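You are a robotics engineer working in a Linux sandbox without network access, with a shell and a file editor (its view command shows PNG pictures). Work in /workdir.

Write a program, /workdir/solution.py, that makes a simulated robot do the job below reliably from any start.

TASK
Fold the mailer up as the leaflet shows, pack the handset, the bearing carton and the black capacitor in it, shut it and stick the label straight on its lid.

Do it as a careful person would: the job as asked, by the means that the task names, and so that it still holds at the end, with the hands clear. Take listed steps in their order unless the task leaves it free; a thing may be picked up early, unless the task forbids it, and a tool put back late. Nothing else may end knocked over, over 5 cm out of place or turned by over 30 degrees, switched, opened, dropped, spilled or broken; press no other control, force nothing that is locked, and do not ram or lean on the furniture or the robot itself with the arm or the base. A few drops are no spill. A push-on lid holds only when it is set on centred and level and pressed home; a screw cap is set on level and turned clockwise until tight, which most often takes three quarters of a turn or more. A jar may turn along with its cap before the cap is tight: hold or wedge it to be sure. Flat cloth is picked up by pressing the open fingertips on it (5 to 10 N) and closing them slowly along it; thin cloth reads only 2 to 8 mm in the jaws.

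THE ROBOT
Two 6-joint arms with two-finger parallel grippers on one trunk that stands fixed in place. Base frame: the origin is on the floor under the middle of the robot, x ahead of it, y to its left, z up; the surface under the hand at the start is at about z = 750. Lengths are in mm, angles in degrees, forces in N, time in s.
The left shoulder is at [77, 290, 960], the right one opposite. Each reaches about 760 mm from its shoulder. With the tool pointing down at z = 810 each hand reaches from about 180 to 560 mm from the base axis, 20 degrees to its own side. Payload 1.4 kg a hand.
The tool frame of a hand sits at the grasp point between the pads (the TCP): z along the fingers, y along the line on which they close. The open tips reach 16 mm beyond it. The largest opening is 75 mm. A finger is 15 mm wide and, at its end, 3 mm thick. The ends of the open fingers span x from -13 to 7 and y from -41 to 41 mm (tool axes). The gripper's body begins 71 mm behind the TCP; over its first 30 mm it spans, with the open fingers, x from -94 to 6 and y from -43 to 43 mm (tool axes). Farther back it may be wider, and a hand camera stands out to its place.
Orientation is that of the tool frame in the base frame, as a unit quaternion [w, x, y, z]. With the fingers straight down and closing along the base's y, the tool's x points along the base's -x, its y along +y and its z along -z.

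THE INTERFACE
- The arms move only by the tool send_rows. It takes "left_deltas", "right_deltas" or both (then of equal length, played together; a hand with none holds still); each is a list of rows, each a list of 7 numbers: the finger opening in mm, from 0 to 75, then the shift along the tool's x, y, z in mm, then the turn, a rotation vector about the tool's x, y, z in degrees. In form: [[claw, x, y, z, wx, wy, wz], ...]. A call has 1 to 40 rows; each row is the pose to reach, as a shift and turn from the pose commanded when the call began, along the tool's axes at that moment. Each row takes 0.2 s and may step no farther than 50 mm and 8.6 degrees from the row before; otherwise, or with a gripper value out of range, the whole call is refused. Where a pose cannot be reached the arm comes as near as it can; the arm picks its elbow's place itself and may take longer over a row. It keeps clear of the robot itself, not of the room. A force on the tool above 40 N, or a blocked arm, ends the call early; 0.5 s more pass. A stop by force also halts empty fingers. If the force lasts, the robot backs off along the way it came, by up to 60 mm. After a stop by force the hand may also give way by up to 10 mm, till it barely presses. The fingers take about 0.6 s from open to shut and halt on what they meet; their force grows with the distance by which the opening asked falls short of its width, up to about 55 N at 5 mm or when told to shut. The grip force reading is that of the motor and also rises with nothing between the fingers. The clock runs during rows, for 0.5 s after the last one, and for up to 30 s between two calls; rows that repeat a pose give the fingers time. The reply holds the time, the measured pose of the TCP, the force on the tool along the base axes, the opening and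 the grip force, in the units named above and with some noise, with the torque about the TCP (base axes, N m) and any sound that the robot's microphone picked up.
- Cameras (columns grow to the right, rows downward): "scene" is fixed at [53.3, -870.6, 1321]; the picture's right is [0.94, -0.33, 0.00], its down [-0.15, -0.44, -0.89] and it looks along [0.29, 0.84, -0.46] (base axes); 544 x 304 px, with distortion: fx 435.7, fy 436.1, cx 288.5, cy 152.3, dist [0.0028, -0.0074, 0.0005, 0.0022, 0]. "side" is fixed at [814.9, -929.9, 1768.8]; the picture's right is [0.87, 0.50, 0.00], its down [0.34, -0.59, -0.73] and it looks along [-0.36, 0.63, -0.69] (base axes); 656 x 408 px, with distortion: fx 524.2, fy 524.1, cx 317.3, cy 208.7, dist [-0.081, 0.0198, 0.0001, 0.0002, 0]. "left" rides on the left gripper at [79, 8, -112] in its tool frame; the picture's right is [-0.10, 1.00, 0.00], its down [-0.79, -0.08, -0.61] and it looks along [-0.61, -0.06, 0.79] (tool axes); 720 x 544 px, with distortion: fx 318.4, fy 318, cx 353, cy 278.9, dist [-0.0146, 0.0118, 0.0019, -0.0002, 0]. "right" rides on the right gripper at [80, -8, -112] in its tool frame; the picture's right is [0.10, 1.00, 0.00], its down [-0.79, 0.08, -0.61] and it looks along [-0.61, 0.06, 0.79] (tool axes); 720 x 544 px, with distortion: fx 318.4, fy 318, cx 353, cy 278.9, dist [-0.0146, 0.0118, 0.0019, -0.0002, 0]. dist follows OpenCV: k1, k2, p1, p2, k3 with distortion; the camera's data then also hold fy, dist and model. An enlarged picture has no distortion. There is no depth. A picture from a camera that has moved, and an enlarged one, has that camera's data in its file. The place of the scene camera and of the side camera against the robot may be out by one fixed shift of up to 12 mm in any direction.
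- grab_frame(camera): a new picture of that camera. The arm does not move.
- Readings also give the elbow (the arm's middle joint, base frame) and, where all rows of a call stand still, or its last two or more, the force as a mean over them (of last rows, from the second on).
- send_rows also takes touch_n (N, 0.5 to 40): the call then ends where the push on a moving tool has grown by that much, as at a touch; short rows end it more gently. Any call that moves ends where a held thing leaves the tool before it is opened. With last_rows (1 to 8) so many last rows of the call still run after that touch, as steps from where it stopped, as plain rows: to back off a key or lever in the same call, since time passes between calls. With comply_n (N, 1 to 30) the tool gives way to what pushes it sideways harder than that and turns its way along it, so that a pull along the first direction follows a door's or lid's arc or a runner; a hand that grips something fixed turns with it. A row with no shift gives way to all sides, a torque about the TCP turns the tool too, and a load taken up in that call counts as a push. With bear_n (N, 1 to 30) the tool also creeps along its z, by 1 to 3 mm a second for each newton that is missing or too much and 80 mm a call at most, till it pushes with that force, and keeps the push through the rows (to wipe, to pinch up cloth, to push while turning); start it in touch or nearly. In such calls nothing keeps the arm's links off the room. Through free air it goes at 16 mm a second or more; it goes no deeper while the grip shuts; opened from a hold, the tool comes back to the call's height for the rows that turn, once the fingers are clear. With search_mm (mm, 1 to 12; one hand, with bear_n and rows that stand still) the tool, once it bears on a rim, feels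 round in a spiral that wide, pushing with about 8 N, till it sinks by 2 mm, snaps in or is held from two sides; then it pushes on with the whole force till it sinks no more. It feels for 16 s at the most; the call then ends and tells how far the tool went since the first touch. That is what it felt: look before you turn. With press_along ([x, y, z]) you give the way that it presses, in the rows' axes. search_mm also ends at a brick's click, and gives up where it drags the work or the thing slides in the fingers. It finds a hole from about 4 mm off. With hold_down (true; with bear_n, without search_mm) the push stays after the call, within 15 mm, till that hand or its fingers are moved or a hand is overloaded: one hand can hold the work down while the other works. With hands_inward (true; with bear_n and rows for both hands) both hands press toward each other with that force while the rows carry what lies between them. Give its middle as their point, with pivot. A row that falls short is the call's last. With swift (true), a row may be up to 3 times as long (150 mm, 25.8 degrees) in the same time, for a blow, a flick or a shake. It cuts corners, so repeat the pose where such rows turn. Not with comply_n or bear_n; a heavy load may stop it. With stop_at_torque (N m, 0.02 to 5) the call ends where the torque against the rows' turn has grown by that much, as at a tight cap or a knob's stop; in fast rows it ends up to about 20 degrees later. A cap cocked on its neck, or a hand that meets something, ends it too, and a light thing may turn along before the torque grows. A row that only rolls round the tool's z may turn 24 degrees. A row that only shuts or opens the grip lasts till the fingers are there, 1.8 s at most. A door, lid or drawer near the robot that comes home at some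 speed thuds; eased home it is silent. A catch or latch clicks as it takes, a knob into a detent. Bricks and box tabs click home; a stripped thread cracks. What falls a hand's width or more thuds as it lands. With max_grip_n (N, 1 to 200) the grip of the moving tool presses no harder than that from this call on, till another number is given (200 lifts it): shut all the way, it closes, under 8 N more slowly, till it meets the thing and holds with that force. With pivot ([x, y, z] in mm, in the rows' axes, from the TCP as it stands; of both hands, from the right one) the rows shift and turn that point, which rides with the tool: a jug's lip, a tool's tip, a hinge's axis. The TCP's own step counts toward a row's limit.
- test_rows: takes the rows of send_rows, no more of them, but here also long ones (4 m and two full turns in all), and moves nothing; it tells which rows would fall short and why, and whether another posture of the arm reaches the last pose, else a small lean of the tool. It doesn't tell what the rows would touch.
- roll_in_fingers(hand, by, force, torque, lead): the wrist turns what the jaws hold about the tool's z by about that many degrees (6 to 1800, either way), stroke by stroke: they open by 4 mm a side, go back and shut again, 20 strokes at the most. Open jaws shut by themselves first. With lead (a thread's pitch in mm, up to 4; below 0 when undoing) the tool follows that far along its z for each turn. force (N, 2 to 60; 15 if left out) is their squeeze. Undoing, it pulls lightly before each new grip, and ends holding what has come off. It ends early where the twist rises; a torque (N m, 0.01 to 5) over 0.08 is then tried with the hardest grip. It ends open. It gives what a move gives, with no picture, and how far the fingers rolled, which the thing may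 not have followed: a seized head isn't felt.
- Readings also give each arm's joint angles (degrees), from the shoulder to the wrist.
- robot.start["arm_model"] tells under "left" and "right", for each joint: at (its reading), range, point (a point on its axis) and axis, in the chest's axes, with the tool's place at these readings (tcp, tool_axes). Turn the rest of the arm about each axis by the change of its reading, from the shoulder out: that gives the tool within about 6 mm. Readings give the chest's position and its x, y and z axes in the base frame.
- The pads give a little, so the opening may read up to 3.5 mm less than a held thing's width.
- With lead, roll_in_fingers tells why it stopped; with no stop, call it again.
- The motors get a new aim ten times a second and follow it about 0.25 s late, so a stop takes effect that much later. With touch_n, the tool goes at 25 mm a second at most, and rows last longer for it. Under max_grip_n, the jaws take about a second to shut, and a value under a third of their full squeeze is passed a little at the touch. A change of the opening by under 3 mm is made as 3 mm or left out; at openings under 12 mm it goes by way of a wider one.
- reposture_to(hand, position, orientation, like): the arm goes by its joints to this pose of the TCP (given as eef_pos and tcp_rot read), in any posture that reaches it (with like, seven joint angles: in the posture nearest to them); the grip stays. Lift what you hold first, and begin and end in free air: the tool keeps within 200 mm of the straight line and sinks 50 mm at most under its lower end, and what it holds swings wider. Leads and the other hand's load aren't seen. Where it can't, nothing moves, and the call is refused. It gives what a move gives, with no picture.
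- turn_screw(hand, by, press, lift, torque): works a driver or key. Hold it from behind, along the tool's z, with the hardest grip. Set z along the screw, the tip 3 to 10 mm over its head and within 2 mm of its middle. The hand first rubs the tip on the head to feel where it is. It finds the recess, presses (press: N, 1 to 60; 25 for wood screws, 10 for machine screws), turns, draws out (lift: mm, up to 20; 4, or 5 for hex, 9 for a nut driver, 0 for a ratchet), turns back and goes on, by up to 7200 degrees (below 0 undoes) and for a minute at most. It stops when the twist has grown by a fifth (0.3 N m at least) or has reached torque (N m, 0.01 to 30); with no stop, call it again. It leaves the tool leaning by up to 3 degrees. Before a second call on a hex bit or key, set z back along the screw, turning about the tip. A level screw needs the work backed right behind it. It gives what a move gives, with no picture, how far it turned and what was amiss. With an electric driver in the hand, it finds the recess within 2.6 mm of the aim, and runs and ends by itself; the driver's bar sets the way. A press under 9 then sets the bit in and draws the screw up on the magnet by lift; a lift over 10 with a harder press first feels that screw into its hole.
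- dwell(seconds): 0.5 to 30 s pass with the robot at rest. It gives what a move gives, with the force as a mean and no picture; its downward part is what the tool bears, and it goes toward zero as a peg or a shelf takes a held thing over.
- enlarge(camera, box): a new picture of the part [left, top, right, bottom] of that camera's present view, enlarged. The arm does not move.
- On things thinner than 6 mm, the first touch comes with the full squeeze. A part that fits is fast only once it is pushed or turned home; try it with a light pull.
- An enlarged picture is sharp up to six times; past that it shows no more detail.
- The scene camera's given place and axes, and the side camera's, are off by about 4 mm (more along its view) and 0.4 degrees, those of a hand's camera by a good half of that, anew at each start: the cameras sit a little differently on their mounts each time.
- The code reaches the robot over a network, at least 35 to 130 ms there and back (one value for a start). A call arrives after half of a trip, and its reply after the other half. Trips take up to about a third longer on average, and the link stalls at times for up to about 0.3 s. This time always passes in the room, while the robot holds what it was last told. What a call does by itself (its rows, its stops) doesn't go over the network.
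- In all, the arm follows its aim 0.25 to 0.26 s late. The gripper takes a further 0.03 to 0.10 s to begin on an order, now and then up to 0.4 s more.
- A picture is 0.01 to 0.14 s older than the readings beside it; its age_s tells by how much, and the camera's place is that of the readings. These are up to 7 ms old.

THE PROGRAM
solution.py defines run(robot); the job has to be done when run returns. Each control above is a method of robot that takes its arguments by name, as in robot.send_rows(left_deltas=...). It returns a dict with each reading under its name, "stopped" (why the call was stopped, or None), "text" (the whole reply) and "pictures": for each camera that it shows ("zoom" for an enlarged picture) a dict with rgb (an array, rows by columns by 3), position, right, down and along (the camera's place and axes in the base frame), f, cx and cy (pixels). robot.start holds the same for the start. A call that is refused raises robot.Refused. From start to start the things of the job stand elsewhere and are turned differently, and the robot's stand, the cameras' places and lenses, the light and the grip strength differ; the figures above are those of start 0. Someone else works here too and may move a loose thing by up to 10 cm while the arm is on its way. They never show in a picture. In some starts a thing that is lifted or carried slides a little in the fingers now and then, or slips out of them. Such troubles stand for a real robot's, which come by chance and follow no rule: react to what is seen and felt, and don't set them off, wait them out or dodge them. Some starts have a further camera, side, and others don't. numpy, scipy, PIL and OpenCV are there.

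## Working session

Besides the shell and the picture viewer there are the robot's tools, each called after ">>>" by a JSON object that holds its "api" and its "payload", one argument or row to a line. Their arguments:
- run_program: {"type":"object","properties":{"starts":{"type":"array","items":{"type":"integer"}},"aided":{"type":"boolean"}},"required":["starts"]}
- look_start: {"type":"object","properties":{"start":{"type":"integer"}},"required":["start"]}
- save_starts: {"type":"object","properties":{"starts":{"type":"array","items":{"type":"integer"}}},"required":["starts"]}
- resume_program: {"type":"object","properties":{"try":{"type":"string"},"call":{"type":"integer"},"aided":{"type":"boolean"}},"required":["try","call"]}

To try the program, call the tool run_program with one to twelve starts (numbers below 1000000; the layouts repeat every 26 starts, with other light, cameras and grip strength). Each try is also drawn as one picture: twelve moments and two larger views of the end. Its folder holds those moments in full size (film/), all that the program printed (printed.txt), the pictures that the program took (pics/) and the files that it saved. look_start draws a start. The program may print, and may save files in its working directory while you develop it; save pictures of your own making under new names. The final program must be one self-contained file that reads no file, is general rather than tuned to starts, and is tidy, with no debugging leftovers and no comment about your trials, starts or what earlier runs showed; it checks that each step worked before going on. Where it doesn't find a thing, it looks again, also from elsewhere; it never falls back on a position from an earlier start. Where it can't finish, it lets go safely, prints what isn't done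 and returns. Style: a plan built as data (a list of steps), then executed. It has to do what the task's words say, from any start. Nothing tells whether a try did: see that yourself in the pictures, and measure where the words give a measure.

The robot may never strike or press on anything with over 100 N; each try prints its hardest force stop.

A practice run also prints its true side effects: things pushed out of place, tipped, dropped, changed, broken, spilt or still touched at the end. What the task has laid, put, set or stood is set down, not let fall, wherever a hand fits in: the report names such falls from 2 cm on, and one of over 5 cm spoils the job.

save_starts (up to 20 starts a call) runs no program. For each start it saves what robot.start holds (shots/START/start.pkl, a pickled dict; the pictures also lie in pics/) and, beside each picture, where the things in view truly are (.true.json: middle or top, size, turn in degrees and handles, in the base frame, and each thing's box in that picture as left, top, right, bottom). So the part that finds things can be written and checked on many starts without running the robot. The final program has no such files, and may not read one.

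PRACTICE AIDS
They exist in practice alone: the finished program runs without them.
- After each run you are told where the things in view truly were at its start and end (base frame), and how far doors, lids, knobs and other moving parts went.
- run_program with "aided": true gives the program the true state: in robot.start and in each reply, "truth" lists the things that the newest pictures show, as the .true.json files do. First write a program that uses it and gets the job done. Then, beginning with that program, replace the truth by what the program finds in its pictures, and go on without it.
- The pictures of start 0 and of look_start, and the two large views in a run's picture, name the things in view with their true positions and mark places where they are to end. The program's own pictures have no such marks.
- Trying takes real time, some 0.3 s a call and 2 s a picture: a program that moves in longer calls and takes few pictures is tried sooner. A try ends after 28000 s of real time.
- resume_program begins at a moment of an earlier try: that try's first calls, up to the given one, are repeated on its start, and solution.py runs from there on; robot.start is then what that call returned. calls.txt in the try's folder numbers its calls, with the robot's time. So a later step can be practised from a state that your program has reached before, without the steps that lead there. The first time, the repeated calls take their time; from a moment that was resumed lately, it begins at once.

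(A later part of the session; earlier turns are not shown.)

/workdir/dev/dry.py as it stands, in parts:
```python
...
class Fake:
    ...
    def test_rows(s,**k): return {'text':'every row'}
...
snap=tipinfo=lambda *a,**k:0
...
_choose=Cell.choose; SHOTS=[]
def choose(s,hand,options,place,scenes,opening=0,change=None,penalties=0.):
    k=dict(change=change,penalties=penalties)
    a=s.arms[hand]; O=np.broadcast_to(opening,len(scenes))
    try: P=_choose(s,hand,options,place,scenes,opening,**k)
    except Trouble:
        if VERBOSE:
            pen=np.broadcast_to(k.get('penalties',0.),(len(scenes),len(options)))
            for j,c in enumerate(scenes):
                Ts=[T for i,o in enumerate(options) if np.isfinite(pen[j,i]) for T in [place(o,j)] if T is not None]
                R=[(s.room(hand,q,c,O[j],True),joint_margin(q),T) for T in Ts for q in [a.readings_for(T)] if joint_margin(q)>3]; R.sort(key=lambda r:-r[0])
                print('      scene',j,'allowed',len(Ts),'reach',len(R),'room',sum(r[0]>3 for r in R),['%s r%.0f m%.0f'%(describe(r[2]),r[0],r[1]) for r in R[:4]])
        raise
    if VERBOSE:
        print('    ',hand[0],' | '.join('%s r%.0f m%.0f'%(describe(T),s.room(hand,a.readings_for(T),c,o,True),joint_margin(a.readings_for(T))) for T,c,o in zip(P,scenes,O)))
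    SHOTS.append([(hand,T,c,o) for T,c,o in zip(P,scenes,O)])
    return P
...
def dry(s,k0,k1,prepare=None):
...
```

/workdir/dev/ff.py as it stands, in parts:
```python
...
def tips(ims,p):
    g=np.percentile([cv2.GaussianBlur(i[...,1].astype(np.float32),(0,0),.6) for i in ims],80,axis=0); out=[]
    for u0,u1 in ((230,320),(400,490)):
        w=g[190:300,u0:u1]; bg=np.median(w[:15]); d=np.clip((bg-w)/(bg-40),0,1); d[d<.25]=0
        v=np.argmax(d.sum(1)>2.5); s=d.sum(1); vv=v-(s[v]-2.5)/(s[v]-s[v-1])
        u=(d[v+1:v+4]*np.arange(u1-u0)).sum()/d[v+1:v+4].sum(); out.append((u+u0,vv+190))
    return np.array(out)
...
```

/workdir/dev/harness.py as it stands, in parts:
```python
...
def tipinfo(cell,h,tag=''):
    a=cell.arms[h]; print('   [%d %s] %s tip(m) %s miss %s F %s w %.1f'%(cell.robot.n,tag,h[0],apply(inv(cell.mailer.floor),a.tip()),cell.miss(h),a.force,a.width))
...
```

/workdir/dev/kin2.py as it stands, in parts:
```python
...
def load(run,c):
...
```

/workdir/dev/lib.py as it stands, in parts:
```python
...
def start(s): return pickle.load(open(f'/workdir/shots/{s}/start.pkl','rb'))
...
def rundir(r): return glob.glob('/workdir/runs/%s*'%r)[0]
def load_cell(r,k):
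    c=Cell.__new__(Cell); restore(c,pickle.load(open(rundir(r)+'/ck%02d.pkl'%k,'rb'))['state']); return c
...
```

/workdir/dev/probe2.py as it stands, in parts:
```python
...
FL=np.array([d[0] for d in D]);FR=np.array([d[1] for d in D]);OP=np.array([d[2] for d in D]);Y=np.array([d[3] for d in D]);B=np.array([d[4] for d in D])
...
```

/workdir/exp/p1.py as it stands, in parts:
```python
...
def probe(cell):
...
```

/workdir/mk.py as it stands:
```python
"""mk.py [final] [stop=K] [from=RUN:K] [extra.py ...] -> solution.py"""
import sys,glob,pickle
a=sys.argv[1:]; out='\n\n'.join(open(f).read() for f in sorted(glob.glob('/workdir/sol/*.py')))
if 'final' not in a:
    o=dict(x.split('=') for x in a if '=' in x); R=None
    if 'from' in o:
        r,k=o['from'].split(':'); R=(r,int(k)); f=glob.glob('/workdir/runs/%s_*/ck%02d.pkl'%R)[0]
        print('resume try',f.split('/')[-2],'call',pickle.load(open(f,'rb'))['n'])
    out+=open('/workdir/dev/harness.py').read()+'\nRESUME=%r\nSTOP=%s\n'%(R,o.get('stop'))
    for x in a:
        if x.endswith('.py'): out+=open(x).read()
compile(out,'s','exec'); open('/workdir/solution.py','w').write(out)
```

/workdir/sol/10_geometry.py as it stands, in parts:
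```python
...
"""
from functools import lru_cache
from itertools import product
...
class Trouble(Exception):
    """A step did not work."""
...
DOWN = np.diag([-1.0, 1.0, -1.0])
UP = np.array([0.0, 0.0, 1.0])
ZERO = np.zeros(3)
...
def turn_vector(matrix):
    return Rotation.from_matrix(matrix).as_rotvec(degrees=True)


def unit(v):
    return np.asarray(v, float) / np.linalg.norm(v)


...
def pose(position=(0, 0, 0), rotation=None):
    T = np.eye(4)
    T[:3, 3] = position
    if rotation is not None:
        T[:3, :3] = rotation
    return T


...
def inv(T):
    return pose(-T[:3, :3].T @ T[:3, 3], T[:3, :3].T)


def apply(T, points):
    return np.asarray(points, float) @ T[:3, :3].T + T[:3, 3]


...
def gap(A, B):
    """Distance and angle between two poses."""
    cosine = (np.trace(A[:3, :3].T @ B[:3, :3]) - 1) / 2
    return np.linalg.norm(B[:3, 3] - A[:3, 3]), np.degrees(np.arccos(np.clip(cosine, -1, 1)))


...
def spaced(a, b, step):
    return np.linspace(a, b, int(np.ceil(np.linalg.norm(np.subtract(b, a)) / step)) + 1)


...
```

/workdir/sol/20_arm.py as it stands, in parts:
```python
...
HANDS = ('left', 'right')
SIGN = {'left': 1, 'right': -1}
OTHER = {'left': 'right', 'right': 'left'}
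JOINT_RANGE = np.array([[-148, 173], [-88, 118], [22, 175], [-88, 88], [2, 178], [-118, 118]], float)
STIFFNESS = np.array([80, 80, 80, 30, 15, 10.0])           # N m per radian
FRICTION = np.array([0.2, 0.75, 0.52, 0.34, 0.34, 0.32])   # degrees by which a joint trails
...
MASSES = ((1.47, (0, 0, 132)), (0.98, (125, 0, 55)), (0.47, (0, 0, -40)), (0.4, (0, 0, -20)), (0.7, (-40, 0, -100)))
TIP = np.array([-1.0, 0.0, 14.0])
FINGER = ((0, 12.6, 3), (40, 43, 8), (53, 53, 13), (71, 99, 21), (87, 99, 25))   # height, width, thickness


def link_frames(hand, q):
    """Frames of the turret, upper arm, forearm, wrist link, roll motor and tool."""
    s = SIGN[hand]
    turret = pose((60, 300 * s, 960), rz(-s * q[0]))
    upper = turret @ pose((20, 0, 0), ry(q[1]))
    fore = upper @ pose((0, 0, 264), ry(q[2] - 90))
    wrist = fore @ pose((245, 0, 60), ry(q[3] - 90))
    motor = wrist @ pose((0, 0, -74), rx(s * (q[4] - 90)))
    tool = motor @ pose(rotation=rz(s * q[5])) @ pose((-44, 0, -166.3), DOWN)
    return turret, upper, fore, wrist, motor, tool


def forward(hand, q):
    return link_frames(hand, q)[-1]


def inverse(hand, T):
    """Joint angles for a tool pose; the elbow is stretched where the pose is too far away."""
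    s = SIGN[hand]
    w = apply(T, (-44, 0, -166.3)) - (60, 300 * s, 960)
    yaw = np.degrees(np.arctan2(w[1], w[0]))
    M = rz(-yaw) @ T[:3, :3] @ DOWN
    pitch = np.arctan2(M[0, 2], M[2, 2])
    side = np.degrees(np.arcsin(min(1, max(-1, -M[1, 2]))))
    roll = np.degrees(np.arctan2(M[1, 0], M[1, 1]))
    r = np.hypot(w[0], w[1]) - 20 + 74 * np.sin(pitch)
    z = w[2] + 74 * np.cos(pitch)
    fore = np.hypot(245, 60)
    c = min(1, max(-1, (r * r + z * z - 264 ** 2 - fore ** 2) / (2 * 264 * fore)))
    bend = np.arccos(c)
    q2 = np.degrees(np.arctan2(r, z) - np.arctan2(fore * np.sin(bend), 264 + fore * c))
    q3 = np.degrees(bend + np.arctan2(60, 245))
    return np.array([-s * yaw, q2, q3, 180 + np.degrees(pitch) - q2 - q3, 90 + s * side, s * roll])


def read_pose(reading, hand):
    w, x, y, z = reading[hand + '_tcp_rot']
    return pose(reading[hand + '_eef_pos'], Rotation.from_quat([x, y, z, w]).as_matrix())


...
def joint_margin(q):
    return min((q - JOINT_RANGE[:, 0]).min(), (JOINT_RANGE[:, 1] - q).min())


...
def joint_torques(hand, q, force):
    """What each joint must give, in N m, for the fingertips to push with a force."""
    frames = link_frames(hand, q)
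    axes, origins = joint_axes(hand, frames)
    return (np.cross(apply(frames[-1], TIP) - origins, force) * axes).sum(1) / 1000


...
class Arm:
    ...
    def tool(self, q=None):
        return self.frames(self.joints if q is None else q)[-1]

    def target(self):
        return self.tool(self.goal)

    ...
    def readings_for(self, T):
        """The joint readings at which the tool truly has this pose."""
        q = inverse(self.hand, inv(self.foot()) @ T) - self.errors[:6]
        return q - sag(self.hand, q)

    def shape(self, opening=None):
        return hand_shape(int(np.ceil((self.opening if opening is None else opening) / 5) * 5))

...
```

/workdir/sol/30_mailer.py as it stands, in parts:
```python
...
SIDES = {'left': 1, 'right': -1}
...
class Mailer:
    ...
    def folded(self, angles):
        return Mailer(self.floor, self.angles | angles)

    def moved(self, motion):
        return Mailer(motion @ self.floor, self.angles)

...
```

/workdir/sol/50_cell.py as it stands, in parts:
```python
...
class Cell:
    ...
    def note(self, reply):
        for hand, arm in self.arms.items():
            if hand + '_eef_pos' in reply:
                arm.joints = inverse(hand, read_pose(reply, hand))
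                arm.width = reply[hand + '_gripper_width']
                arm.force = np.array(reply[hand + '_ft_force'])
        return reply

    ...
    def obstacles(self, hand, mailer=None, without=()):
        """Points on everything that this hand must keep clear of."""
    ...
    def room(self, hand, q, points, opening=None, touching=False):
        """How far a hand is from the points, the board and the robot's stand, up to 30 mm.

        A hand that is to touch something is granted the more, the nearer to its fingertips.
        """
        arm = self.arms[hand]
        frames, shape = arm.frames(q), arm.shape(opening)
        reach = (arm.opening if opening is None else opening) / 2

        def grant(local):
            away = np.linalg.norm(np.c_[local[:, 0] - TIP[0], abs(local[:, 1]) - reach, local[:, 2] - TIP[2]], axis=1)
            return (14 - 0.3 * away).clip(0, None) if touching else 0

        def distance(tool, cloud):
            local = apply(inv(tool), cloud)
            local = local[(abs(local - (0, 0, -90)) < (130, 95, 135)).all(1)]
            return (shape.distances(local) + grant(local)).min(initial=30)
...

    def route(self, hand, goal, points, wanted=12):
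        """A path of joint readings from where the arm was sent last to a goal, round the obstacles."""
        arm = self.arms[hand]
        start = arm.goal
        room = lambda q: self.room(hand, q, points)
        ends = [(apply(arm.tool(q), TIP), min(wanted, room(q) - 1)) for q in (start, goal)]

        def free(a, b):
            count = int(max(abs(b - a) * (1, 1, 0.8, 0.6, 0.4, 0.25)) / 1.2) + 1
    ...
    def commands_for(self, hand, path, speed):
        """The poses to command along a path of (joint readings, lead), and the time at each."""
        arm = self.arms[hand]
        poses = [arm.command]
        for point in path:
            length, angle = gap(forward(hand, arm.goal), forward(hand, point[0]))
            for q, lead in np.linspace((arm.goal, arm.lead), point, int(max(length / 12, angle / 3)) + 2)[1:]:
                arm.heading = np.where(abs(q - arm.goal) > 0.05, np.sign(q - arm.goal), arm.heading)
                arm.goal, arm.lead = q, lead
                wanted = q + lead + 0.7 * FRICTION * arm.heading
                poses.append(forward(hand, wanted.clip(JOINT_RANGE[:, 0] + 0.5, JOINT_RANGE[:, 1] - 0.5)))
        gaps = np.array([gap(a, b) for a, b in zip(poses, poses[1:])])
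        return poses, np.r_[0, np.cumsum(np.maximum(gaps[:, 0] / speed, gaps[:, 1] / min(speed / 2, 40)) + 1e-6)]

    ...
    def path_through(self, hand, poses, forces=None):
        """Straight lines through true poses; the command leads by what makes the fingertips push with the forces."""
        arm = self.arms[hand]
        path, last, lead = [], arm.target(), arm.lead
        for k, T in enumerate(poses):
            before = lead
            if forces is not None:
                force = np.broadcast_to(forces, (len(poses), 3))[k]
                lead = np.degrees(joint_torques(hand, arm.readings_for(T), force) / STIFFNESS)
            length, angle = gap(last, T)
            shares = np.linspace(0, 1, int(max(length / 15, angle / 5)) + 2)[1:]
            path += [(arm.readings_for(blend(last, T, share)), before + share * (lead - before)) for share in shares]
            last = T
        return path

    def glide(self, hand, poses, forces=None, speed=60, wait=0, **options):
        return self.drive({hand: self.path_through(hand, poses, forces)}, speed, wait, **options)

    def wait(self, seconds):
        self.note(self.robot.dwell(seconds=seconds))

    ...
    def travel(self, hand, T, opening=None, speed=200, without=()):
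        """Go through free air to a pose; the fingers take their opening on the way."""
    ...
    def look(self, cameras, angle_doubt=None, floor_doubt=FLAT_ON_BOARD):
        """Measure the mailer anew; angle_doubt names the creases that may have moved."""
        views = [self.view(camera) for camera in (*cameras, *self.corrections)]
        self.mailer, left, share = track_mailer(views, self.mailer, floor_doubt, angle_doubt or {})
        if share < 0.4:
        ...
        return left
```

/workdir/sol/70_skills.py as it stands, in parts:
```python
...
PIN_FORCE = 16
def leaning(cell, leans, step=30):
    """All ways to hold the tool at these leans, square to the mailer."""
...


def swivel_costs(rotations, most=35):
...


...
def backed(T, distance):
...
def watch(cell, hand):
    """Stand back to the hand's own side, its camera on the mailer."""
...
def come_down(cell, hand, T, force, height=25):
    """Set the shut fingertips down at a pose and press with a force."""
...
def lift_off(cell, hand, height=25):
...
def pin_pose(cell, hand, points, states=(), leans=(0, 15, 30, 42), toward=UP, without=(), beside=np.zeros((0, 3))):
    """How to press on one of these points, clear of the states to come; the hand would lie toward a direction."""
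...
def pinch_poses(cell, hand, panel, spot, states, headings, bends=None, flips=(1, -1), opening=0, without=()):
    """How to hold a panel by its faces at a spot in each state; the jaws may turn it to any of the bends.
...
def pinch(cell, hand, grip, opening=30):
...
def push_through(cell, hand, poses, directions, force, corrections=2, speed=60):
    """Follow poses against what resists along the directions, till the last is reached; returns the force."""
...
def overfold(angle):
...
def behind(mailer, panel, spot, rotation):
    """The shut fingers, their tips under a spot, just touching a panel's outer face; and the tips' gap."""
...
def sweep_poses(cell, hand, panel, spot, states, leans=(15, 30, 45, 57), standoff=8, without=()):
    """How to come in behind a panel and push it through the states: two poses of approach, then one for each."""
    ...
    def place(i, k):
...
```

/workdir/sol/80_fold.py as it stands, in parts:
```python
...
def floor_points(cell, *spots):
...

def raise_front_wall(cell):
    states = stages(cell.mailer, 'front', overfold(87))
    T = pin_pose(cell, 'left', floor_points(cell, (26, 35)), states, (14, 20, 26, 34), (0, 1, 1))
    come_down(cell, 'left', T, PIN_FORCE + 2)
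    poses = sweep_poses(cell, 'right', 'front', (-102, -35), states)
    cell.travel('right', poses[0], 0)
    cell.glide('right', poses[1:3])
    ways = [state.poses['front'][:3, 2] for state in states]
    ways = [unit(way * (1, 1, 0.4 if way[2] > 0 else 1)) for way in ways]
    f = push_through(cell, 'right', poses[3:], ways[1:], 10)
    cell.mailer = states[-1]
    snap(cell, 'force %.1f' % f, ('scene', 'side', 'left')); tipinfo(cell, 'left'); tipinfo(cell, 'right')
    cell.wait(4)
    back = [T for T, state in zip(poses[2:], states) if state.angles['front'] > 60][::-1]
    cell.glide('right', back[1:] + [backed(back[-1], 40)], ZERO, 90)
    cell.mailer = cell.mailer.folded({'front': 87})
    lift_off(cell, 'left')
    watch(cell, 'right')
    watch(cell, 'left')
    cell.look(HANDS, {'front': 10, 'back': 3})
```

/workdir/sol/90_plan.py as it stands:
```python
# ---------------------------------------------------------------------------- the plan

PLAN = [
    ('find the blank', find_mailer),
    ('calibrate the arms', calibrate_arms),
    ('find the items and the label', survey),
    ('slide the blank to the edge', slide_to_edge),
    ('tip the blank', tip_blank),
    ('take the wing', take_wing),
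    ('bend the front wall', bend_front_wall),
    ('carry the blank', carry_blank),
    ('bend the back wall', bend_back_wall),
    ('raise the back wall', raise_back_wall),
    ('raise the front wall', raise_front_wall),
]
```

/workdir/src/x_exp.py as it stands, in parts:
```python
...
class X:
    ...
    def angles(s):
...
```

```bash
cd /workdir && cat > dev/probe4.py <<'E'
exec(open('/workdir/dev/lib.py').read())
import re
P=pickle.load(open('runs/030_start4/probe.pkl','rb'))
c=load_cell('030',11)
for h,a in c.arms.items(): print(h,gap(a.command,forward(h,a.joints)),a.joints)
for i in (0,70,140): print(gap(P[i][1],forward('left',P[i][0])),P[i][1][:3,3])
for qL,cmd,op,Ts,t in P[:70]:
    m=re.search(r'short: row ([\d, ]*)\(row (\d+): ([^;]*); ([^;]*)',t)
    if m:
        rows=[int(x) for x in m.group(1).split(',')]; k=rows[0]-1
        print(rows[0],rows[-1],len(rows),m.group(2),m.group(4),apply(inv(cmd),Ts[k][:3,3]).round(),apply(inv(cmd),apply(Ts[k],(-44,0,-100))).round(),inverse('right',Ts[k]).round())
E
python3 dev/probe4.py | head -50
```

```text
left (np.float64(2.1094520344739487), np.float64(0.49484123842291455)) [44.9 25.3 79.7 66.8 96.9 44.4]
right (np.float64(0.2628523759845503), np.float64(0.7277991044146054)) [-5.9  0.  95.3 73.9 89.2 -6. ]
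(np.float64(3.8019489221139255), np.float64(1.0425919201925735)) [327.2  19.1 950.5]
(np.float64(2.256654191131772), np.float64(0.8762170407165699)) [329.7  25.7 948.9]
(np.float64(2.1094520344739487), np.float64(0.49484123842291455)) [329.   17.1 947. ]
16 39 24 16 short by 4.0 mm and 0.0 degrees [-115.  -50.  -30.] [-126.   36.  -96.] [ 33.   6. 106.  62.  61.  -5.]
5 39 35 5 short by 8.0 mm and 0.0 degrees [-154.  -12.  -12.] [-163.   -2. -120.] [ 45. -21. 132.  33. 107.  13.]
7 39 33 7 short by 6.0 mm and 0.0 degrees [-159.   16.  -27.] [-154.   32. -135.] [ 36.  -5. 109.  63.  79. -71.]
25 39 15 25 short by 4.0 mm and 0.0 degrees [-69. -51. -50.] [-154.  -14. -107.] [ 40. -22. 138.  22.  77.  83.]
12 39 28 12 short by 3.0 mm and 0.0 degrees [-121.   40.  -14.] [-171.   56. -110.] [ 26. -17. 132.  18.  65. -21.]
17 39 23 17 short by 8.0 mm and 0.0 degrees [-81.  49.  86.] [-103.   89.  -13.] [ 32.  14. 113.  24.  89.  18.]
1 39 39 1 short by 6.0 mm and 2.0 degrees [-198.   30.  -53.] [-176.   67. -153.] [ 32.  -5. 101.  68.  94. -16.]
13 39 27 13 short by 4.0 mm and 0.0 degrees [-116.   79.  -67.] [-119.  121. -168.] [ 32.   8.  82.  67.  83. -12.]
1 39 39 1 short by 70.0 mm and 31.0 degrees [-171.  -72.  -13.] [-146.  -62. -119.] [ 55. -12. 124.  57.  92. -49.]
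31 39 9 31 short by 8.0 mm and 0.0 degrees [-29.  23.   6.] [-118.   62.  -45.] [ 30.   3. 123.  18.  68.  89.]
8 39 32 8 short by 5.0 mm and 0.0 degrees [-146.  -67.  -63.] [-165.  -17. -159.] [ 37. -13. 115.  68.  56. -72.]
18 39 22 18 short by 9.0 mm and 0.0 degrees [-96.  30. -86.] [-112.  -42. -167.] [ 64. -21. 130.  26. 121. -81.]
13 39 27 13 short by 4.0 mm and 0.0 degrees [-112.   10.  -50.] [-157.    8. -150.] [ 49. -21. 126.  37. 118.  73.]
13 39 27 13 short by 7.0 mm and 0.0 degrees [-122.  -93. -101.] [-118.  -62. -206.] [ 65. -14. 110.  62.  97.   2.]
1 39 39 1 short by 40.0 mm and 26.0 degrees [-155.  137.  -82.] [-158.   80. -175.] [  36.  -12.  107.   47.  101. -102.]
1 39 39 1 short by 6.0 mm and 3.0 degrees [-188.  112.  -65.] [-182.   67. -165.] [ 34. -23. 123.  30. 104. -55.]
10 39 30 10 short by 4.0 mm and 0.0 degrees [-145.   56.  -39.] [-187.   80. -137.] [ 20. -11. 114.  46.  55. -56.]
17 39 23 17 short by 9.0 mm and 0.0 degrees [-107.  -35. -100.] [-122.  -15. -206.] [ 50.  -8. 101.  71.  72. -77.]
29 39 11 29 short by 4.0 mm and 0.0 degrees [-28.  38. -17.] [-65. 126. -71.] [30. 28. 76. 66. 61. 30.]
25 39 15 25 short by 9.0 mm and 0.0 degrees [-54.  30.  13.] [-141.   78.  -32.] [ 24.   7. 118.  29.  60.  85.]
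11 39 29 11 short by 5.0 mm and 0.0 degrees [-142. -111.    8.] [-155.  -60.  -88.] [ 42. -13. 134.  43.  61. -52.]
4 39 36 4 short by 5.0 mm and 0.0 degrees [-171.  -88.   36.] [-165.  -44.  -63.] [ 47. -11. 136.  40. 101.  28.]
1 39 39 1 short by 4.0 mm and 2.0 degrees [-182.   87.  -32.] [-155.   93. -138.] [ 30.   6.  90.  75.  90. -79.]
8 39 32 8 short by 4.0 mm and 0.0 degrees [-153.  -10.  -32.] [-163.   15. -137.] [ 38. -18. 123.  44.  85. -17.]
22 39 18 22 short by 7.0 mm and 0.0 degrees [-72.  -4. -13.] [-107.   67.  -90.] [ 33.   6. 107.  44.  66.  14.]
31 39 9 31 short by 6.0 mm and 0.0 degrees [-11.  42.  34.] [-72.  87. -45.] [ 32.  11. 117.   6.  57.  -2.]
22 39 18 22 short by 8.0 mm and 0.0 degrees [-75.  21. -49.] [-148.   63. -119.] [ 32.  -5. 112.  48.  79.  88.]
3 39 37 3 short by 4.0 mm and 0.0 degrees [-175.  -58. -104.] [-151.  -44. -210.] [ 58. -14. 106.  76.  94. -36.]
35 39 5 35 short by 6.0 mm and 0.0 degrees [-13. -51.   3.] [-102.    6.  -27.] [ 36.   4. 135.   3.  57.  85.]
15 39 25 15 short by 7.0 mm and 0.0 degrees [-104.  -69.  -19.] [-152.  -43. -114.] [ 40. -19. 135.  35.  55. -78.]
1 39 39 1 short by 11.0 mm and 5.0 degrees [-202.   61.  -54.] [-174.   42. -158.] [ 41. -17. 117.  48. 114. -31.]
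3 39 37 3 short by 3.0 mm and 0.0 degrees [-177.  -59.   10.] [-195.    1.  -79.] [ 34.  -9. 125.  55.  96.  62.]
14 39 26 14 short by 8.0 mm and 0.0 degrees [-126.   51.  -46.] [-167.  125. -114.] [22. 13. 84. 78. 78. 59.]
1 39 39 1 short by 38.0 mm and 27.0 degrees [-183.    1.  -43.] [-164.  -13. -149.] [ 47. -12. 115.  66.  97. -80.]
4 39 36 4 short by 3.0 mm and 0.0 degrees [-180.  -14. -127.] [-178.   30. -227.] [ 41. -14.  97.  77.  90.   2.]
6 39 34 6 short by 7.0 mm and 0.0 degrees [-150.  -72.  -30.] [-180.  -24. -124.] [ 45. -19. 127.  54.  99.  70.]
8 39 32 8 short by 7.0 mm and 0.0 degrees [-161.  -47.  -55.] [-150.  -53. -164.] [ 56. -15. 117.  65.  93. -69.]
28 28 1 28 short by 7.0 mm and 0.0 degrees [-28.  28.  16.] [-64. 120. -29.] [30. 35. 74. 69. 62. 39.]
15 39 25 15 short by 5.0 mm and 0.0 degrees [-100.  -16.   40.] [-163.   -9.  -49.] [ 41. -12. 140.  20. 104. 103.]
34 39 6 34 short by 6.0 mm and 0.0 degrees [ 0.  8. 18.] [ -8. 102. -37.] [37. 45. 57. 79. 67. 23.]
39 39 1 39 short by 6.0 mm and 0.0 degrees [ 11.  -5. -50.] [  26.  -81. -127.] [ 75.  18. 101.  36. 140. -56.]
27 39 13 27 short by 4.0 mm and 0.0 degrees [-50.  19. -59.] [-128.   93.  -80.] [ 24.  11. 103.  51.  46.  63.]
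29 39 11 29 short by 9.0 mm and 0.0 degrees [-26.  25.  25.] [-19. 101. -54.] [39. 37. 66. 72. 80. 12.]
8 39 32 8 short by 5.0 mm and 0.0 degrees [-141. -126.  -31.] [-177.  -64. -113.] [ 50. -12. 126.  66.  90. 110.]
9 39 31 9 short by 4.0 mm and 0.0 degrees [-153.  -27.  -71.] [-133.  -55. -175.] [ 65. -17. 120.  54. 119. -29.]
```

```bash
cd /workdir && cat > dev/probe5.py <<'E'
exec(open('/workdir/dev/probe2.py').read().split('t=np.linspace(0,1,9)')[0])
C=[(5,(x,0,z)) for x in (-88,-66,-44,-22,0,40,80) for z in (10,-10,-35,-60,-85,-110,-135,-166,-200)]
C+=[(3,(0,0,z)) for z in (-37,0,30)]+[(2,(245*t,0,60*u)) for t in (0,.25,.5,.75,.9) for u in (0,1)]+[(1,(0,0,z)) for z in (100,200)]
def pts(F): return np.stack([F[:,l,:3,:3]@np.array(p,float)+F[:,l,:3,3] for l,p in C],1)
a,b=pts(FL).astype(np.float32),pts(FR).astype(np.float32)
d=np.linalg.norm(a[:,:,None]-b[:,None],axis=3); d=np.minimum(d,d.transpose(0,2,1))
th=d[Y==0].min(0); todo=np.flatnonzero((Y==1)&B)
for it in range(14):
    ex=(d[todo]<th+3); i,j=np.unravel_index(ex.sum(0).argmax(),th.shape)
    print(C[i],C[j],round(float(th[i,j])),ex[:,i,j].sum(),len(todo)); todo=todo[~ex[:,i,j]]
E
time python3 dev/probe5.py
```

```text
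1987 185 356
(5, (-44, 0, -166)) (5, (-44, 0, -200)) 126 19 178
(5, (-66, 0, -85)) (5, (-44, 0, -166)) 74 9 159
(5, (-88, 0, -200)) (2, (220.5, 0, 60)) 115 8 150
(5, (-66, 0, -135)) (5, (-22, 0, -110)) 78 8 142
(5, (-88, 0, -85)) (3, (0, 0, 0)) 83 6 134
(5, (-88, 0, -35)) (5, (0, 0, 10)) 24 4 128
(5, (-88, 0, -166)) (5, (-88, 0, -166)) 74 4 124
(5, (-88, 0, -35)) (5, (-22, 0, -60)) 19 3 120
(5, (-88, 0, -85)) (5, (-66, 0, -35)) 27 3 117
(5, (-88, 0, -135)) (2, (122.5, 0, 0)) 87 3 114
(5, (-44, 0, 10)) (5, (40, 0, 10)) 20 3 111
(5, (-44, 0, -85)) (5, (40, 0, -60)) 23 3 108
(5, (40, 0, -85)) (5, (80, 0, -85)) 36 3 105
(5, (-88, 0, 10)) (5, (-22, 0, -35)) 7 2 102
real	0m1.581s
user	0m1.350s
sys	0m0.418s
```

```bash
cd /workdir && python3 - <<'E'
import re
p='sol/50_cell.py'; s=open(p).read()
a=s.index('    def choose('); b=s.index('    def route(')
s=s[:a]+'''    def cost(self, hand, T, points, opening, apart):
        """What speaks against a working pose: little room, little reach, and a wrist near the other one."""
        arm, other = self.arms[hand], self.arms[OTHER[hand]]
        q = arm.readings_for(T)
        margin = joint_margin(q)
        room = self.room(hand, q, points, opening, touching=True) if margin > 3 else 0
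        if room <= 3:
            return np.inf
        between = np.linalg.norm(apply(T, WRIST) - apply(other.target(), WRIST)) if apart else np.inf
        return max(0, 16 - room) ** 2 / 6 + max(0, 14 - margin) ** 2 / 10 + max(0, 220 - between) ** 2 / 400 + SIGN[hand] * T[1, 2]

    def refusal(self, hand, poses, forces):
        """The number of the first of these poses that the robot would not go to, or None."""
        arm = self.arms[hand]
        path = [arm.readings_for(T) + arm.lead_for(T, force) for T, force in zip(poses, forces)]
        path = [*np.linspace(arm.goal, path[0], 6)[1:-1], *path]
        rows = [arm.row_to(forward(hand, q)) for q in path]
        short = re.search(r'short: row ([\\d, ]+)', self.robot.test_rows(**{hand + '_deltas': rows})['text'])
        numbers = [int(n) - 5 for n in short[1].split(',')] if short else []
        return min((n for n in numbers if n >= 0), default=None)

    def choose(self, hand, options, place, scenes, opening=0, change=None, penalties=0.0, forces=None):
        """The tool poses, one for each scene of obstacles, that leave most room and reach.

        place(option, k) gives an option's pose in scene k, or None. The same option serves throughout,
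        unless change gives the costs of going from one to another. With the forces that the
        fingertips will push with, the robot is asked whether it can do so beside the other arm.
        """
        if change is None:
            change = np.where(np.eye(len(options)), 0, np.inf)
        costs = np.array(np.broadcast_to(penalties, (len(scenes), len(options))), float)
        poses = {}
        for _ in range(25):
            total, choices = np.zeros(len(options)), []
            for k, (points, jaws) in enumerate(zip(scenes, np.broadcast_to(opening, len(scenes)))):
                choices.append((total[:, None] + change).argmin(0))
                total = (total[:, None] + change).min(0)
                for i in np.flatnonzero(np.isfinite(total + costs[k])):
                    if (k, i) not in poses:
                        T = poses[k, i] = place(options[i], k)
                        costs[k, i] += np.inf if T is None else self.cost(hand, T, points, jaws, forces is not None)
                total += costs[k]
            if not np.isfinite(total.min()):
                break
            picks = [total.argmin()]
            for choice in choices[:0:-1]:
                picks.insert(0, choice[picks[0]])
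            chosen = [poses[pick] for pick in enumerate(picks)]
            refused = None if forces is None else self.refusal(hand, chosen, np.broadcast_to(forces, (len(scenes), 3)))
            if refused is None:
                return chosen
            for (k, i), T in poses.items():
                if k == refused and T is not None and np.linalg.norm(apply(T, WRIST) - apply(chosen[k], WRIST)) < 30:
                    costs[k, i] = np.inf
        raise Trouble(f'the {hand} hand has no room for its work')

'''+s[b:]
s=s.replace('''                arm = self.arms[hand]
                steps = [inv(arm.command) @ T for T in poses[first:first + 40]]
                deltas[hand + '_deltas'] = [[float(v) for v in (arm.opening, *D[:3, 3], *turn_vector(D[:3, :3]))] for D in steps]
''','''                deltas[hand + '_deltas'] = [self.arms[hand].row_to(T) for T in poses[first:first + 40]]
''')
s=s.replace('''                force = np.broadcast_to(forces, (len(poses), 3))[k]
                lead = np.degrees(joint_torques(hand, arm.readings_for(T), force) / STIFFNESS)
''','''                lead = arm.lead_for(T, np.broadcast_to(forces, (len(poses), 3))[k])
''')
open(p,'w').write(s)
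p='sol/20_arm.py'; s=open(p).read()
s=s.replace('''    def shape(self''','''    def lead_for(self, T, force):
        """How far the joints must be sent beyond a pose for the fingertips to push with a force."""
        return np.degrees(joint_torques(self.hand, self.readings_for(T), force) / STIFFNESS)

    def row_to(self, T):
        step = inv(self.command) @ T
        return [float(v) for v in (self.opening, *step[:3, 3], *turn_vector(step[:3, :3]))]

    def shape(self''')
s=s.replace('''TIP = np.array([-1.0, 0.0, 14.0])
''','''TIP = np.array([-1.0, 0.0, 14.0])
WRIST = np.array([-44, 0, -166.3])
''').replace("pose((-44, 0, -166.3), DOWN)","pose((-44, 0, -166.3), DOWN)").replace("apply(T, (-44, 0, -166.3))","apply(T, WRIST)")
open(p,'w').write(s)
p='sol/10_geometry.py'; s=open(p).read()
s=s.replace('from functools import','import re\nfrom functools import'); open(p,'w').write(s)
p='dev/dry.py'; s=open(p).read()
s=s.replace("change=None,penalties=0.):\n    k=dict(change=change,penalties=penalties)","change=None,penalties=0.,forces=None):\n    k=dict(change=change,penalties=penalties,forces=forces)")
open(p,'w').write(s)
E
cat dev/v.py; grep -n "forces\|def " sol/70_skills.py | head -40
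```

```text
# v.py run cols width [o] n n n-m ...   (o: overlay belief)
exec(open('/workdir/dev/lib.py').read())
r=sys.argv[1]; a=sys.argv[4:]; N=view_numbers(r); sel=[]
for x in a:
    if x=='o': continue
    if x.startswith('-'): sel+=N[int(x):]
    elif '-' in x: lo,hi=map(int,x.split('-')); sel+=[n for n in N if lo<=n<=hi]
    else: sel.append(int(x))
ims=[]
for n in sel:
    v,c=load_view(r,n); ims.append(label_im(overlay(v,c.mailer) if 'o' in a else v.raw[:,:,::-1].copy(),'%d %s'%(n,v.name)))
sheet(ims,int(sys.argv[2]),int(sys.argv[3])); print(sel)
8:def leaning(cell, leans, step=30):
14:def swivel_costs(rotations, most=35):
20:def standing(point, rotation, normal=UP):
26:def backed(T, distance):
30:def raised(T, height):
34:def swept_by(cell, hand, poses, opening=0):
40:def watch(cell, hand):
46:def come_down(cell, hand, T, force, height=25):
56:def lift_off(cell, hand, height=25):
61:def pin_pose(cell, hand, points, states=(), leans=(0, 15, 30, 42), toward=UP, without=(), beside=np.zeros((0, 3))):
71:def pinch_poses(cell, hand, panel, spot, states, headings, bends=None, flips=(1, -1), opening=0, without=()):
87:def pinch(cell, hand, grip, opening=30):
94:def holding(cell, hand, panel):
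100:def let_go(cell, hand, opening=30, distance=45):
105:def push_through(cell, hand, poses, directions, force, corrections=2, speed=60):
114:def sprung_back(angle):
119:def overfold(angle):
124:def finger_cloud():
130:def behind(mailer, panel, spot, rotation):
139:def sweep_poses(cell, hand, panel, spot, states, leans=(15, 30, 45, 57), standoff=8, without=()):
148:    def place(i, k):
157:def stages(mailer, crease, end, step=20):
```

```bash
cd /workdir && python3 - <<'E'
p='sol/20_arm.py'; s=open(p).read()
s=s.replace('''def read_pose(''','''def within_range(q):
    return q.clip(JOINT_RANGE[:, 0] + 0.5, JOINT_RANGE[:, 1] - 0.5)


def read_pose(''')
open(p,'w').write(s)
p='sol/50_cell.py'; s=open(p).read()
s=s.replace('''                wanted = q + lead + 0.7 * FRICTION * arm.heading
                poses.append(forward(hand, wanted.clip(JOINT_RANGE[:, 0] + 0.5, JOINT_RANGE[:, 1] - 0.5)))
''','''                poses.append(forward(hand, within_range(q + lead + 0.7 * FRICTION * arm.heading)))
''').replace("arm.row_to(forward(hand, q)) for","arm.row_to(forward(hand, within_range(q))) for")
open(p,'w').write(s)
p='sol/70_skills.py'; s=open(p).read()
a=s.index('def sweep_poses(')
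s=s[:a]+'''def sweep_poses(cell, hand, panel, spot, states, leans=(15, 30, 45, 57), standoff=8, without=(), forces=None, penalties=0.0):
    """How to come in behind a panel and push it through the states: two poses of approach, then one for each."""
    rotations = leaning(cell, leans)
    states = [states[0], states[0], *states]
    scenes = [cell.obstacles(hand, state, without + (panel,) * (k > 1)) for k, state in enumerate(states)]
    touches = [[behind(state, panel, spot, R) for R in rotations] for state in states[2:]]
    touches = touches[:1] * 2 + touches
    depths = np.array([[depth for _, depth in row] for row in touches])

    def place(i, k):
        T = touches[k][i][0]
        return T if k > 1 else backed(pose(-standoff * states[k].poses[panel][:3, 2]) @ T, 40 * (k == 0))

    poses = cell.choose(hand, range(len(rotations)), place, scenes, change=swivel_costs(rotations),
                        penalties=np.where(depths < 32, depths / 2, np.inf) + penalties,
                        forces=None if forces is None else [ZERO, ZERO, *forces])
    return [backed(poses[1], 40), *poses[1:]]


def stages(mailer, crease, end, step=20):
    """The states on the way to a crease's angle."""
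    return [mailer.folded({crease: angle}) for angle in spaced(mailer.angles[crease], end, step)]


def push_ways(states, panel):
    """The directions in which a fingertip pushes a panel; it lifts as little as its friction allows."""
    normals = [state.poses[panel][:3, 2] for state in states]
    return np.array([unit(n * (1, 1, 0.4 if n[2] > 0 else 1)) for n in normals])


def sweep(cell, hand, panel, spot, end, force, rest):
    """Push a panel over to an angle, hold it there and let it spring back to about its rest."""
    states = stages(cell.mailer, panel, end)
    ways = push_ways(states, panel)
    poses = sweep_poses(cell, hand, panel, spot, states, forces=force * ways)
    cell.travel(hand, poses[0], 0)
    cell.glide(hand, poses[1:3])
    f = push_through(cell, hand, poses[3:], ways[1:], force)
    cell.mailer = states[-1]
    snap(cell, 'force %.1f' % f, ('scene', 'side', OTHER[hand])); tipinfo(cell, 'left'); tipinfo(cell, 'right')
    cell.wait(4)
    back = [T for T, state in zip(poses[1:], [cell.mailer.folded({panel: states[0].angles[panel] - 12}), *states])
            if state.angles[panel] > rest - 38][::-1]
    cell.glide(hand, back[1:] + [backed(back[-1], 40)], ZERO, 90)
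    cell.mailer = cell.mailer.folded({panel: rest})
'''
open(p,'w').write(s)
p='sol/80_fold.py'; s=open(p).read()
a=s.index('def raise_front_wall(')
s=s[:a]+'''def raise_front_wall(cell):
    states = stages(cell.mailer, 'front', overfold(87))
    T = pin_pose(cell, 'left', floor_points(cell, (26, 35)), states, (14, 20, 26, 34), (0, 1, 1))
    come_down(cell, 'left', T, PIN_FORCE + 2)
    sweep(cell, 'right', 'front', (-102, -50), overfold(87), 10, 87)
    lift_off(cell, 'left')
    watch(cell, 'right')
    watch(cell, 'left')
    cell.look(HANDS, {'front': 10, 'back': 3, 'left front ear': 10, 'right front ear': 10})


def hold_box(cell, hand):
    """Pinch the front wall on the hand's own side and press the box onto the board."""
    s = SIGN[hand]
    states = [cell.mailer, cell.mailer.moved(pose(BOX_LIFT * UP))]
    grip = pinch_poses(cell, hand, 'front', (-102, 32 * s), states, -s * np.arange(25, 51, 5), opening=30)[1]
    pinch(cell, hand, grip)
    cell.glide(hand, [grip], -PIN_FORCE * UP)
    cell.look([hand], {'front': 3})


def fold_ear(cell, side, wall):
    ear = f'{side} {wall} ear'
    spot = (73 if wall == 'back' else -73, 120 * SIDES[side])
    sweep(cell, side, ear, spot, overfold(88), 4.5, 88)
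    watch(cell, side)
    cell.look(HANDS, {ear: 12, 'back': 3, 'front': 2})


BOX_LIFT = 55
'''
open(p,'w').write(s)
p='sol/90_plan.py'; s=open(p).read()
s=s.replace('''raise_front_wall),
''','''raise_front_wall),
    ('hold the box', hold_box, 'right'),
    ('fold the left back ear in', fold_ear, 'left', 'back'),
    ('fold the left front ear in', fold_ear, 'left', 'front'),
''')
open(p,'w').write(s)
E
cat > dev/dry2.py <<'E'
# dry2.py run ck last [extra.py]: kinematic dry run from a checkpoint
import sys
args=sys.argv[1:]; __name__='x'
exec(open('/workdir/dev/dry.py').read())
for f in args[3:]: exec(open(f).read())
VERBOSE=True
c=load_cell(args[0],int(args[1])); c.robot=Fake(start(4)); c.robot.T={h:a.command for h,a in c.arms.items()}; c.robot.w={h:a.width for h,a in c.arms.items()}
for k,(what,action,*a) in list(enumerate(PLAN))[int(args[1]):int(args[2])+1]:
    t=time.time(); print('  ',k,what)
    try: action(c,*a)
    except Trouble as e:
        print('FAILED',k,what,e,[f.name for f in traceback.extract_tb(e.__traceback__)][1:]); break
    print('      cpu %.0f t %.0f'%(time.time()-t,c.robot.clock))
E
time python3 dev/dry2.py 029 10 13
```

```text
   10 raise the front wall
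     l h-25 l20 s-60 r10 m64 | h-25 l20 s-60 r14 m60
     r h35 l45 s60 r21 m20 | h35 l45 s60 r10 m25 | h35 l57 s60 r14 m18 | h35 l57 s60 r19 m20 | h35 l57 s60 r20 m22 | h35 l57 s60 r21 m25 | h65 l57 s60 r22 m29 | h65 l57 s60 r22 m32 | h65 l57 s60 r19 m35
      cpu 5 t 32
   11 hold the box
     r h92 l45 s4 r21 m46 | h92 l45 s4 r15 m47 | h92 l45 s4 r21 m47 | h92 l45 s4 r21 m47
      cpu 0 t 41
   12 fold the left back ear in
     l h-85 l57 s90 r19 m32 | h-85 l57 s90 r12 m32 | h-85 l57 s90 r18 m32 | h-85 l57 s90 r19 m32 | h-85 l57 s90 r19 m33 | h-85 l57 s90 r19 m33 | h-55 l57 s90 r19 m45 | h-55 l57 s90 r19 m45 | h-25 l45 s60 r7 m44 | h5 l45 s30 r4 m53 | h5 l45 s30 r6 m53
      cpu 2 t 64
   13 fold the left front ear in
     l h-55 l30 s-30 r22 m37 | h-55 l30 s-30 r13 m38 | h-55 l30 s-30 r18 m40 | h-55 l30 s-30 r18 m42 | h-85 l45 s-0 r19 m47 | h-85 l45 s-0 r17 m48 | h-85 l45 s-0 r17 m48 | h-85 l45 s-0 r18 m48 | h-85 l45 s-0 r20 m49 | h-85 l45 s-0 r17 m50 | h-85 l45 s-0 r12 m51
      cpu 4 t 84
real	0m12.394s
user	0m12.061s
sys	0m0.323s
```

```bash
cd /workdir && python3 mk.py from=029:10
```

```text
resume try 029_start4 call 210
```

>>> {"api": "resume_program", "payload": {
  "try": "029_start4",
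  "call": 210,
  "aided": true
}}

```text
start 4: the program ran to its end; ended at 266 s after 37 calls; force stops 0; side effects: none; picture: runs/031_start4/film.png
truly, at the start (base frame, mm): mailer middle [437.0, 10.0, 763.0], turned -90.0 degrees; handset middle [420.0, 396.0, 770.0], turned -44.0 degrees; mailer inside top [441.0, 10.0, 764.0], turned -90.0 degrees; bearing carton middle [320.0, 214.0, 770.0], turned 106.0 degrees; black capacitor middle [486.0, 304.0, 771.0], turned -36.0 degrees; label middle [477.0, -310.0, 837.0], turned -90.0 degrees; mailer right front ear middle [352.0, -98.0, 763.0], turned to -0.0 degrees (shut 90.0, open 0.0); mailer front wall middle [350.0, 10.0, 763.0], turned to 0.0 degrees (shut 90.0, open 0.0); mailer left front ear middle [352.0, 118.0, 763.0], turned to -0.0 degrees (shut 90.0, open 0.0); mailer left inner wall middle [437.0, 193.0, 763.0], turned to -0.0 degrees (shut 90.0, open 0.0); mailer left wall top middle [437.0, 160.0, 763.0], turned to -0.0 degrees (shut 90.0, open 0.0); mailer left outer wall middle [437.0, 127.0, 763.0], turned to 0.0 degrees (shut 90.0, open 0.0); mailer right outer wall middle [437.0, -107.0, 763.0], turned to 0.0 degrees (shut 90.0, open 0.0); mailer right wall top middle [437.0, -140.0, 763.0], turned to -0.0 degrees (shut 90.0, open 0.0); mailer right inner wall middle [437.0, -173.0, 763.0], turned to -0.0 degrees (shut 90.0, open 0.0); mailer left back ear middle [522.0, 118.0, 763.0], turned to 0.0 degrees (shut 90.0, open 0.0)
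truly, at the end (base frame, mm): mailer middle [448.0, 0.0, 763.0], turned -85.0 degrees; handset middle [420.0, 396.0, 770.0], turned -44.0 degrees; mailer inside top [452.0, 0.0, 764.0], turned -85.0 degrees; bearing carton middle [320.0, 214.0, 770.0], turned 106.0 degrees; black capacitor middle [486.0, 304.0, 771.0], turned -36.0 degrees; label middle [477.0, -310.0, 837.0], turned -90.0 degrees; mailer left lid wing middle [499.0, 106.0, 881.0], turned to 1.8 degrees (shut 90.0, open 0.0); mailer right front ear middle [377.0, -116.0, 778.0], turned to -1.3 degrees (shut 90.0, open 0.0); mailer right lid wing middle [519.0, -95.0, 881.0], turned to 0.0 degrees (shut 90.0, open 0.0); mailer left front ear middle [357.0, 100.0, 778.0], turned to 0.1 degrees (shut 90.0, open 0.0); mailer tuck flap middle [511.0, 6.0, 962.0], turned to -1.0 degrees (shut 90.0, open 0.0); mailer lid middle [509.0, 6.0, 880.0], turned to 2.8 degrees (shut 90.0, open 0.0); mailer front wall middle [366.0, -8.0, 779.0], turned to 30.9 degrees (shut 90.0, open 0.0); mailer left outer wall middle [437.0, 116.0, 763.0], turned to 0.0 degrees (shut 90.0, open 0.0); mailer right outer wall middle [459.0, -117.0, 763.0], turned to 0.2 degrees (shut 90.0, open 0.0); mailer left wall top middle [434.0, 149.0, 763.0], turned to -0.0 degrees (shut 90.0, open 0.0)
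truly, parts that move: mailer right front ear turns from 90 (shut) to 0 (open) degrees: -0 at the start, -1.3 to 1.3 on the way, -1.3 at the end; mailer front wall turns from 90 (shut) to 0 (open) degrees: 0 at the start, 0 to 31.1 on the way, 30.9 at the end; mailer left front ear turns from 90 (shut) to 0 (open) degrees: -0 at the start, -0 to 0.1 on the way, 0.1 at the end; mailer left inner wall turns from 90 (shut) to 0 (open) degrees: -0 at the start, -0 to -0 on the way, -0 at the end; mailer left wall top turns from 90 (shut) to 0 (open) degrees: -0 at the start, -0 to -0 on the way, -0 at the end; mailer left outer wall turns from 90 (shut) to 0 (open) degrees: 0 at the start, 0 to 0 on the way, 0 at the end; mailer right outer wall turns from 90 (shut) to 0 (open) degrees: 0 at the start, 0 to 0.2 on the way, 0.2 at the end; mailer right wall top turns from 90 (shut) to 0 (open) degrees: -0 at the start, -0 to 1.1 on the way, 1.1 at the end
== 10 raise the front wall (call 210)
   [230 t249 force 0.0] M [442.4  -2.9 762.6] yaw 5.4 (true [441.8  -2.  763. ] 5 tilt 0) front 148/31 back 86/86 lid 3/?
   [230 ] l tip(m) [23.3 36.8  0.1] miss [ 2.7 -1.5  4.4] F [-2.1  0.9 19.7] w 0.0
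   [230 ] r tip(m) [-22.  -53.7  20.9] miss [1.9 3.9 7.8] F [-0.9 -0.6 -2.3] w 0.0
   [243 t264 real 70 cpu 6] M [442.4  -2.7 762.4] yaw 5.4 (true [441.8  -2.  763. ] 5 tilt 0) front 30/31 back 86/? lid 3/3
== 11 hold the box (call 243)
FAILED Trouble('the right hand has no room for its work')
           ~~~~~~~~~~~^^^^^^^^^^^^^^^^^^^^^^^^^^^^^^^^^^^^^^^^^^^^^^^^^^^^^^^^^^^^^^^^^^^^^^^^^^^^^^^^^^^^
    return cell.choose(hand, range(len(options)), place, scenes, [opening] * first + [5] * (len(states) - first),
                       np.array(change), np.array([abs(bend - cell.mailer.angles[panel]) / 20 for _, _, bend in options]))
  File "solution.py", line 920, in choose

   [247 t264 fail] M [442.4  -2.7 762.4] yaw 5.4 (true [441.8  -2.  763. ] 5 tilt 0) front 30/31 back 86/? lid 3/3
```

```bash
cd /workdir && cat > dev/tips.py <<'E'
# tips.py run ck first last : tip positions (mailer frame of the checkpoint) after each call
exec(open('/workdir/dev/lib.py').read())
c=load_cell(sys.argv[1],int(sys.argv[2]))
for n,r in pickle.load(open(rundir(sys.argv[1])+'/log.pkl','rb')):
    if int(sys.argv[3])<=n<=int(sys.argv[4]):
        c.note(r); s='%d t%.1f'%(n,r['clock'])
        for h,a in c.arms.items():
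            T=inv(c.mailer.floor)@a.tool(); z=T[:3,2]
            s+=' | %s h%.0f l%.0f w%.0f F%s'%(apply(T,TIP).round(),np.degrees(np.arctan2(z[1],z[0])),np.degrees(np.arccos(-z[2])),a.width,a.force.round())
        print(s)
E
python3 dev/tips.py 031 11 210 243; python3 dev/v.py 031 3 500 228-231
```

```text
212 t232.4 | [27. 34. 31.] h-30 l20 w0 F[ 3. -1.  0.] | [-101. -107.  143.] h24 l46 w0 F[ 1.  2. -1.]
214 t233.6 | [26. 34. 10.] h-31 l20 w0 F[1. 1. 2.] | [-101. -107.  143.] h24 l46 w0 F[-0.  2. -0.]
216 t236.9 | [23. 37.  0.] h-28 l20 w0 F[-4.  1. 20.] | [-101. -107.  143.] h24 l46 w0 F[ 1.  1. -0.]
219 t241.3 | [23. 37.  0.] h-28 l20 w0 F[-3.  1. 20.] | [-135.  -50.   34.] h-0 l45 w0 F[ 1. -1.  3.]
221 t243.1 | [23. 37.  0.] h-28 l20 w0 F[-3.  1. 19.] | [-102.  -51.   12.] h-0 l45 w0 F[-1.  0. -3.]
223 t247.0 | [23. 37.  0.] h-28 l20 w0 F[-4.  1. 19.] | [-29. -63.   5.] h29 l53 w0 F[-1. -1.  0.]
225 t248.3 | [23. 37.  0.] h-28 l20 w0 F[-3. -0. 19.] | [-23. -55.  18.] h30 l56 w0 F[-0. -2. -0.]
227 t249.3 | [23. 37.  0.] h-28 l20 w0 F[-2.  1. 20.] | [-22. -54.  21.] h30 l56 w0 F[-1. -1. -2.]
233 t257.1 | [23. 37.  0.] h-28 l20 w0 F[-3.  1. 19.] | [-119.  -68.   52.] h30 l57 w0 F[ 1.  1. -1.]
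235 t259.7 | [25. 35. 29.] h-28 l20 w0 F[-0. -0. -2.] | [-119.  -68.   52.] h30 l57 w0 F[ 1.  0. -2.]
237 t261.6 | [25. 35. 29.] h-28 l20 w0 F[-0.  0. -2.] | [ -81. -102.  152.] h25 l45 w0 F[-0.  1. -2.]
239 t263.6 | [-61. 105. 162.] h-35 l30 w0 F[ 2. -2.  2.] | [ -80. -102.  153.] h25 l45 w0 F[ 0.  0. -1.]
[228, 229, 230]
```

View /workdir/dev/m.png

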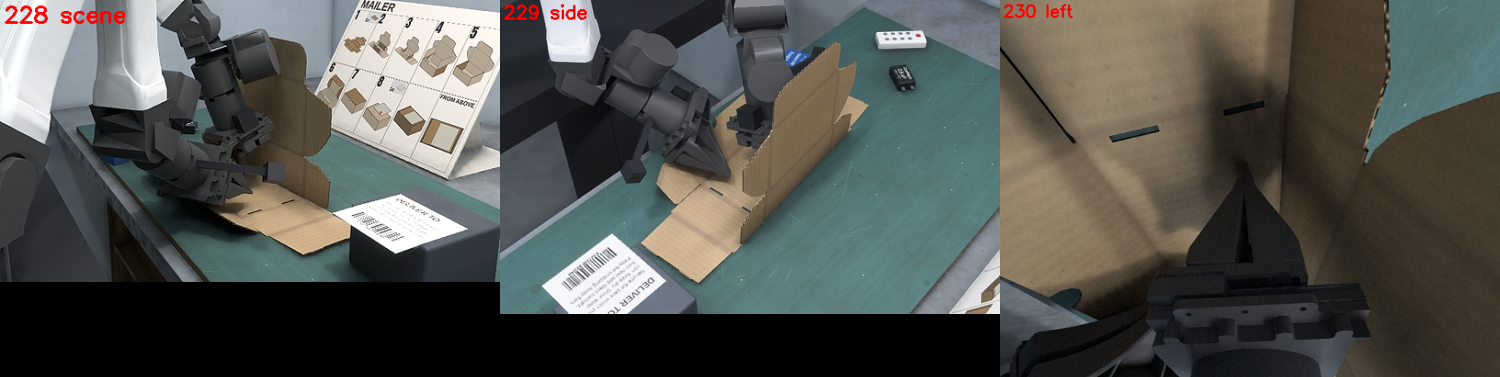

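```bash
cd /workdir && cat runs/031_start4/calls.txt | sed -n 208,236p; ls runs/031_start4/film
```

```text
208 226.2 s grab_frame
209 226.4 s enlarge
210 226.6 s enlarge
211 229.1 s test_rows
212 232.4 s send_rows
213 232.5 s test_rows
214 233.6 s send_rows
215 233.7 s test_rows
216 236.9 s send_rows
217 239.4 s test_rows
218 239.6 s test_rows
219 241.3 s send_rows
220 241.5 s test_rows
221 243.1 s send_rows
222 243.2 s test_rows
223 247.0 s send_rows
224 247.1 s test_rows
225 248.3 s send_rows
226 248.5 s test_rows
227 249.3 s send_rows
228 249.4 s enlarge
229 249.6 s enlarge
230 249.8 s grab_frame
231 254.5 s dwell
232 254.7 s test_rows
233 257.1 s send_rows
234 257.2 s test_rows
235 259.7 s send_rows
236 259.9 s test_rows
00_226s.png
01_226s.png
02_239s.png
03_239s.png
04_239s.png
05_239s.png
06_255s.png
07_255s.png
08_255s.png
09_255s.png
10_266s.png
11_266s.png
```

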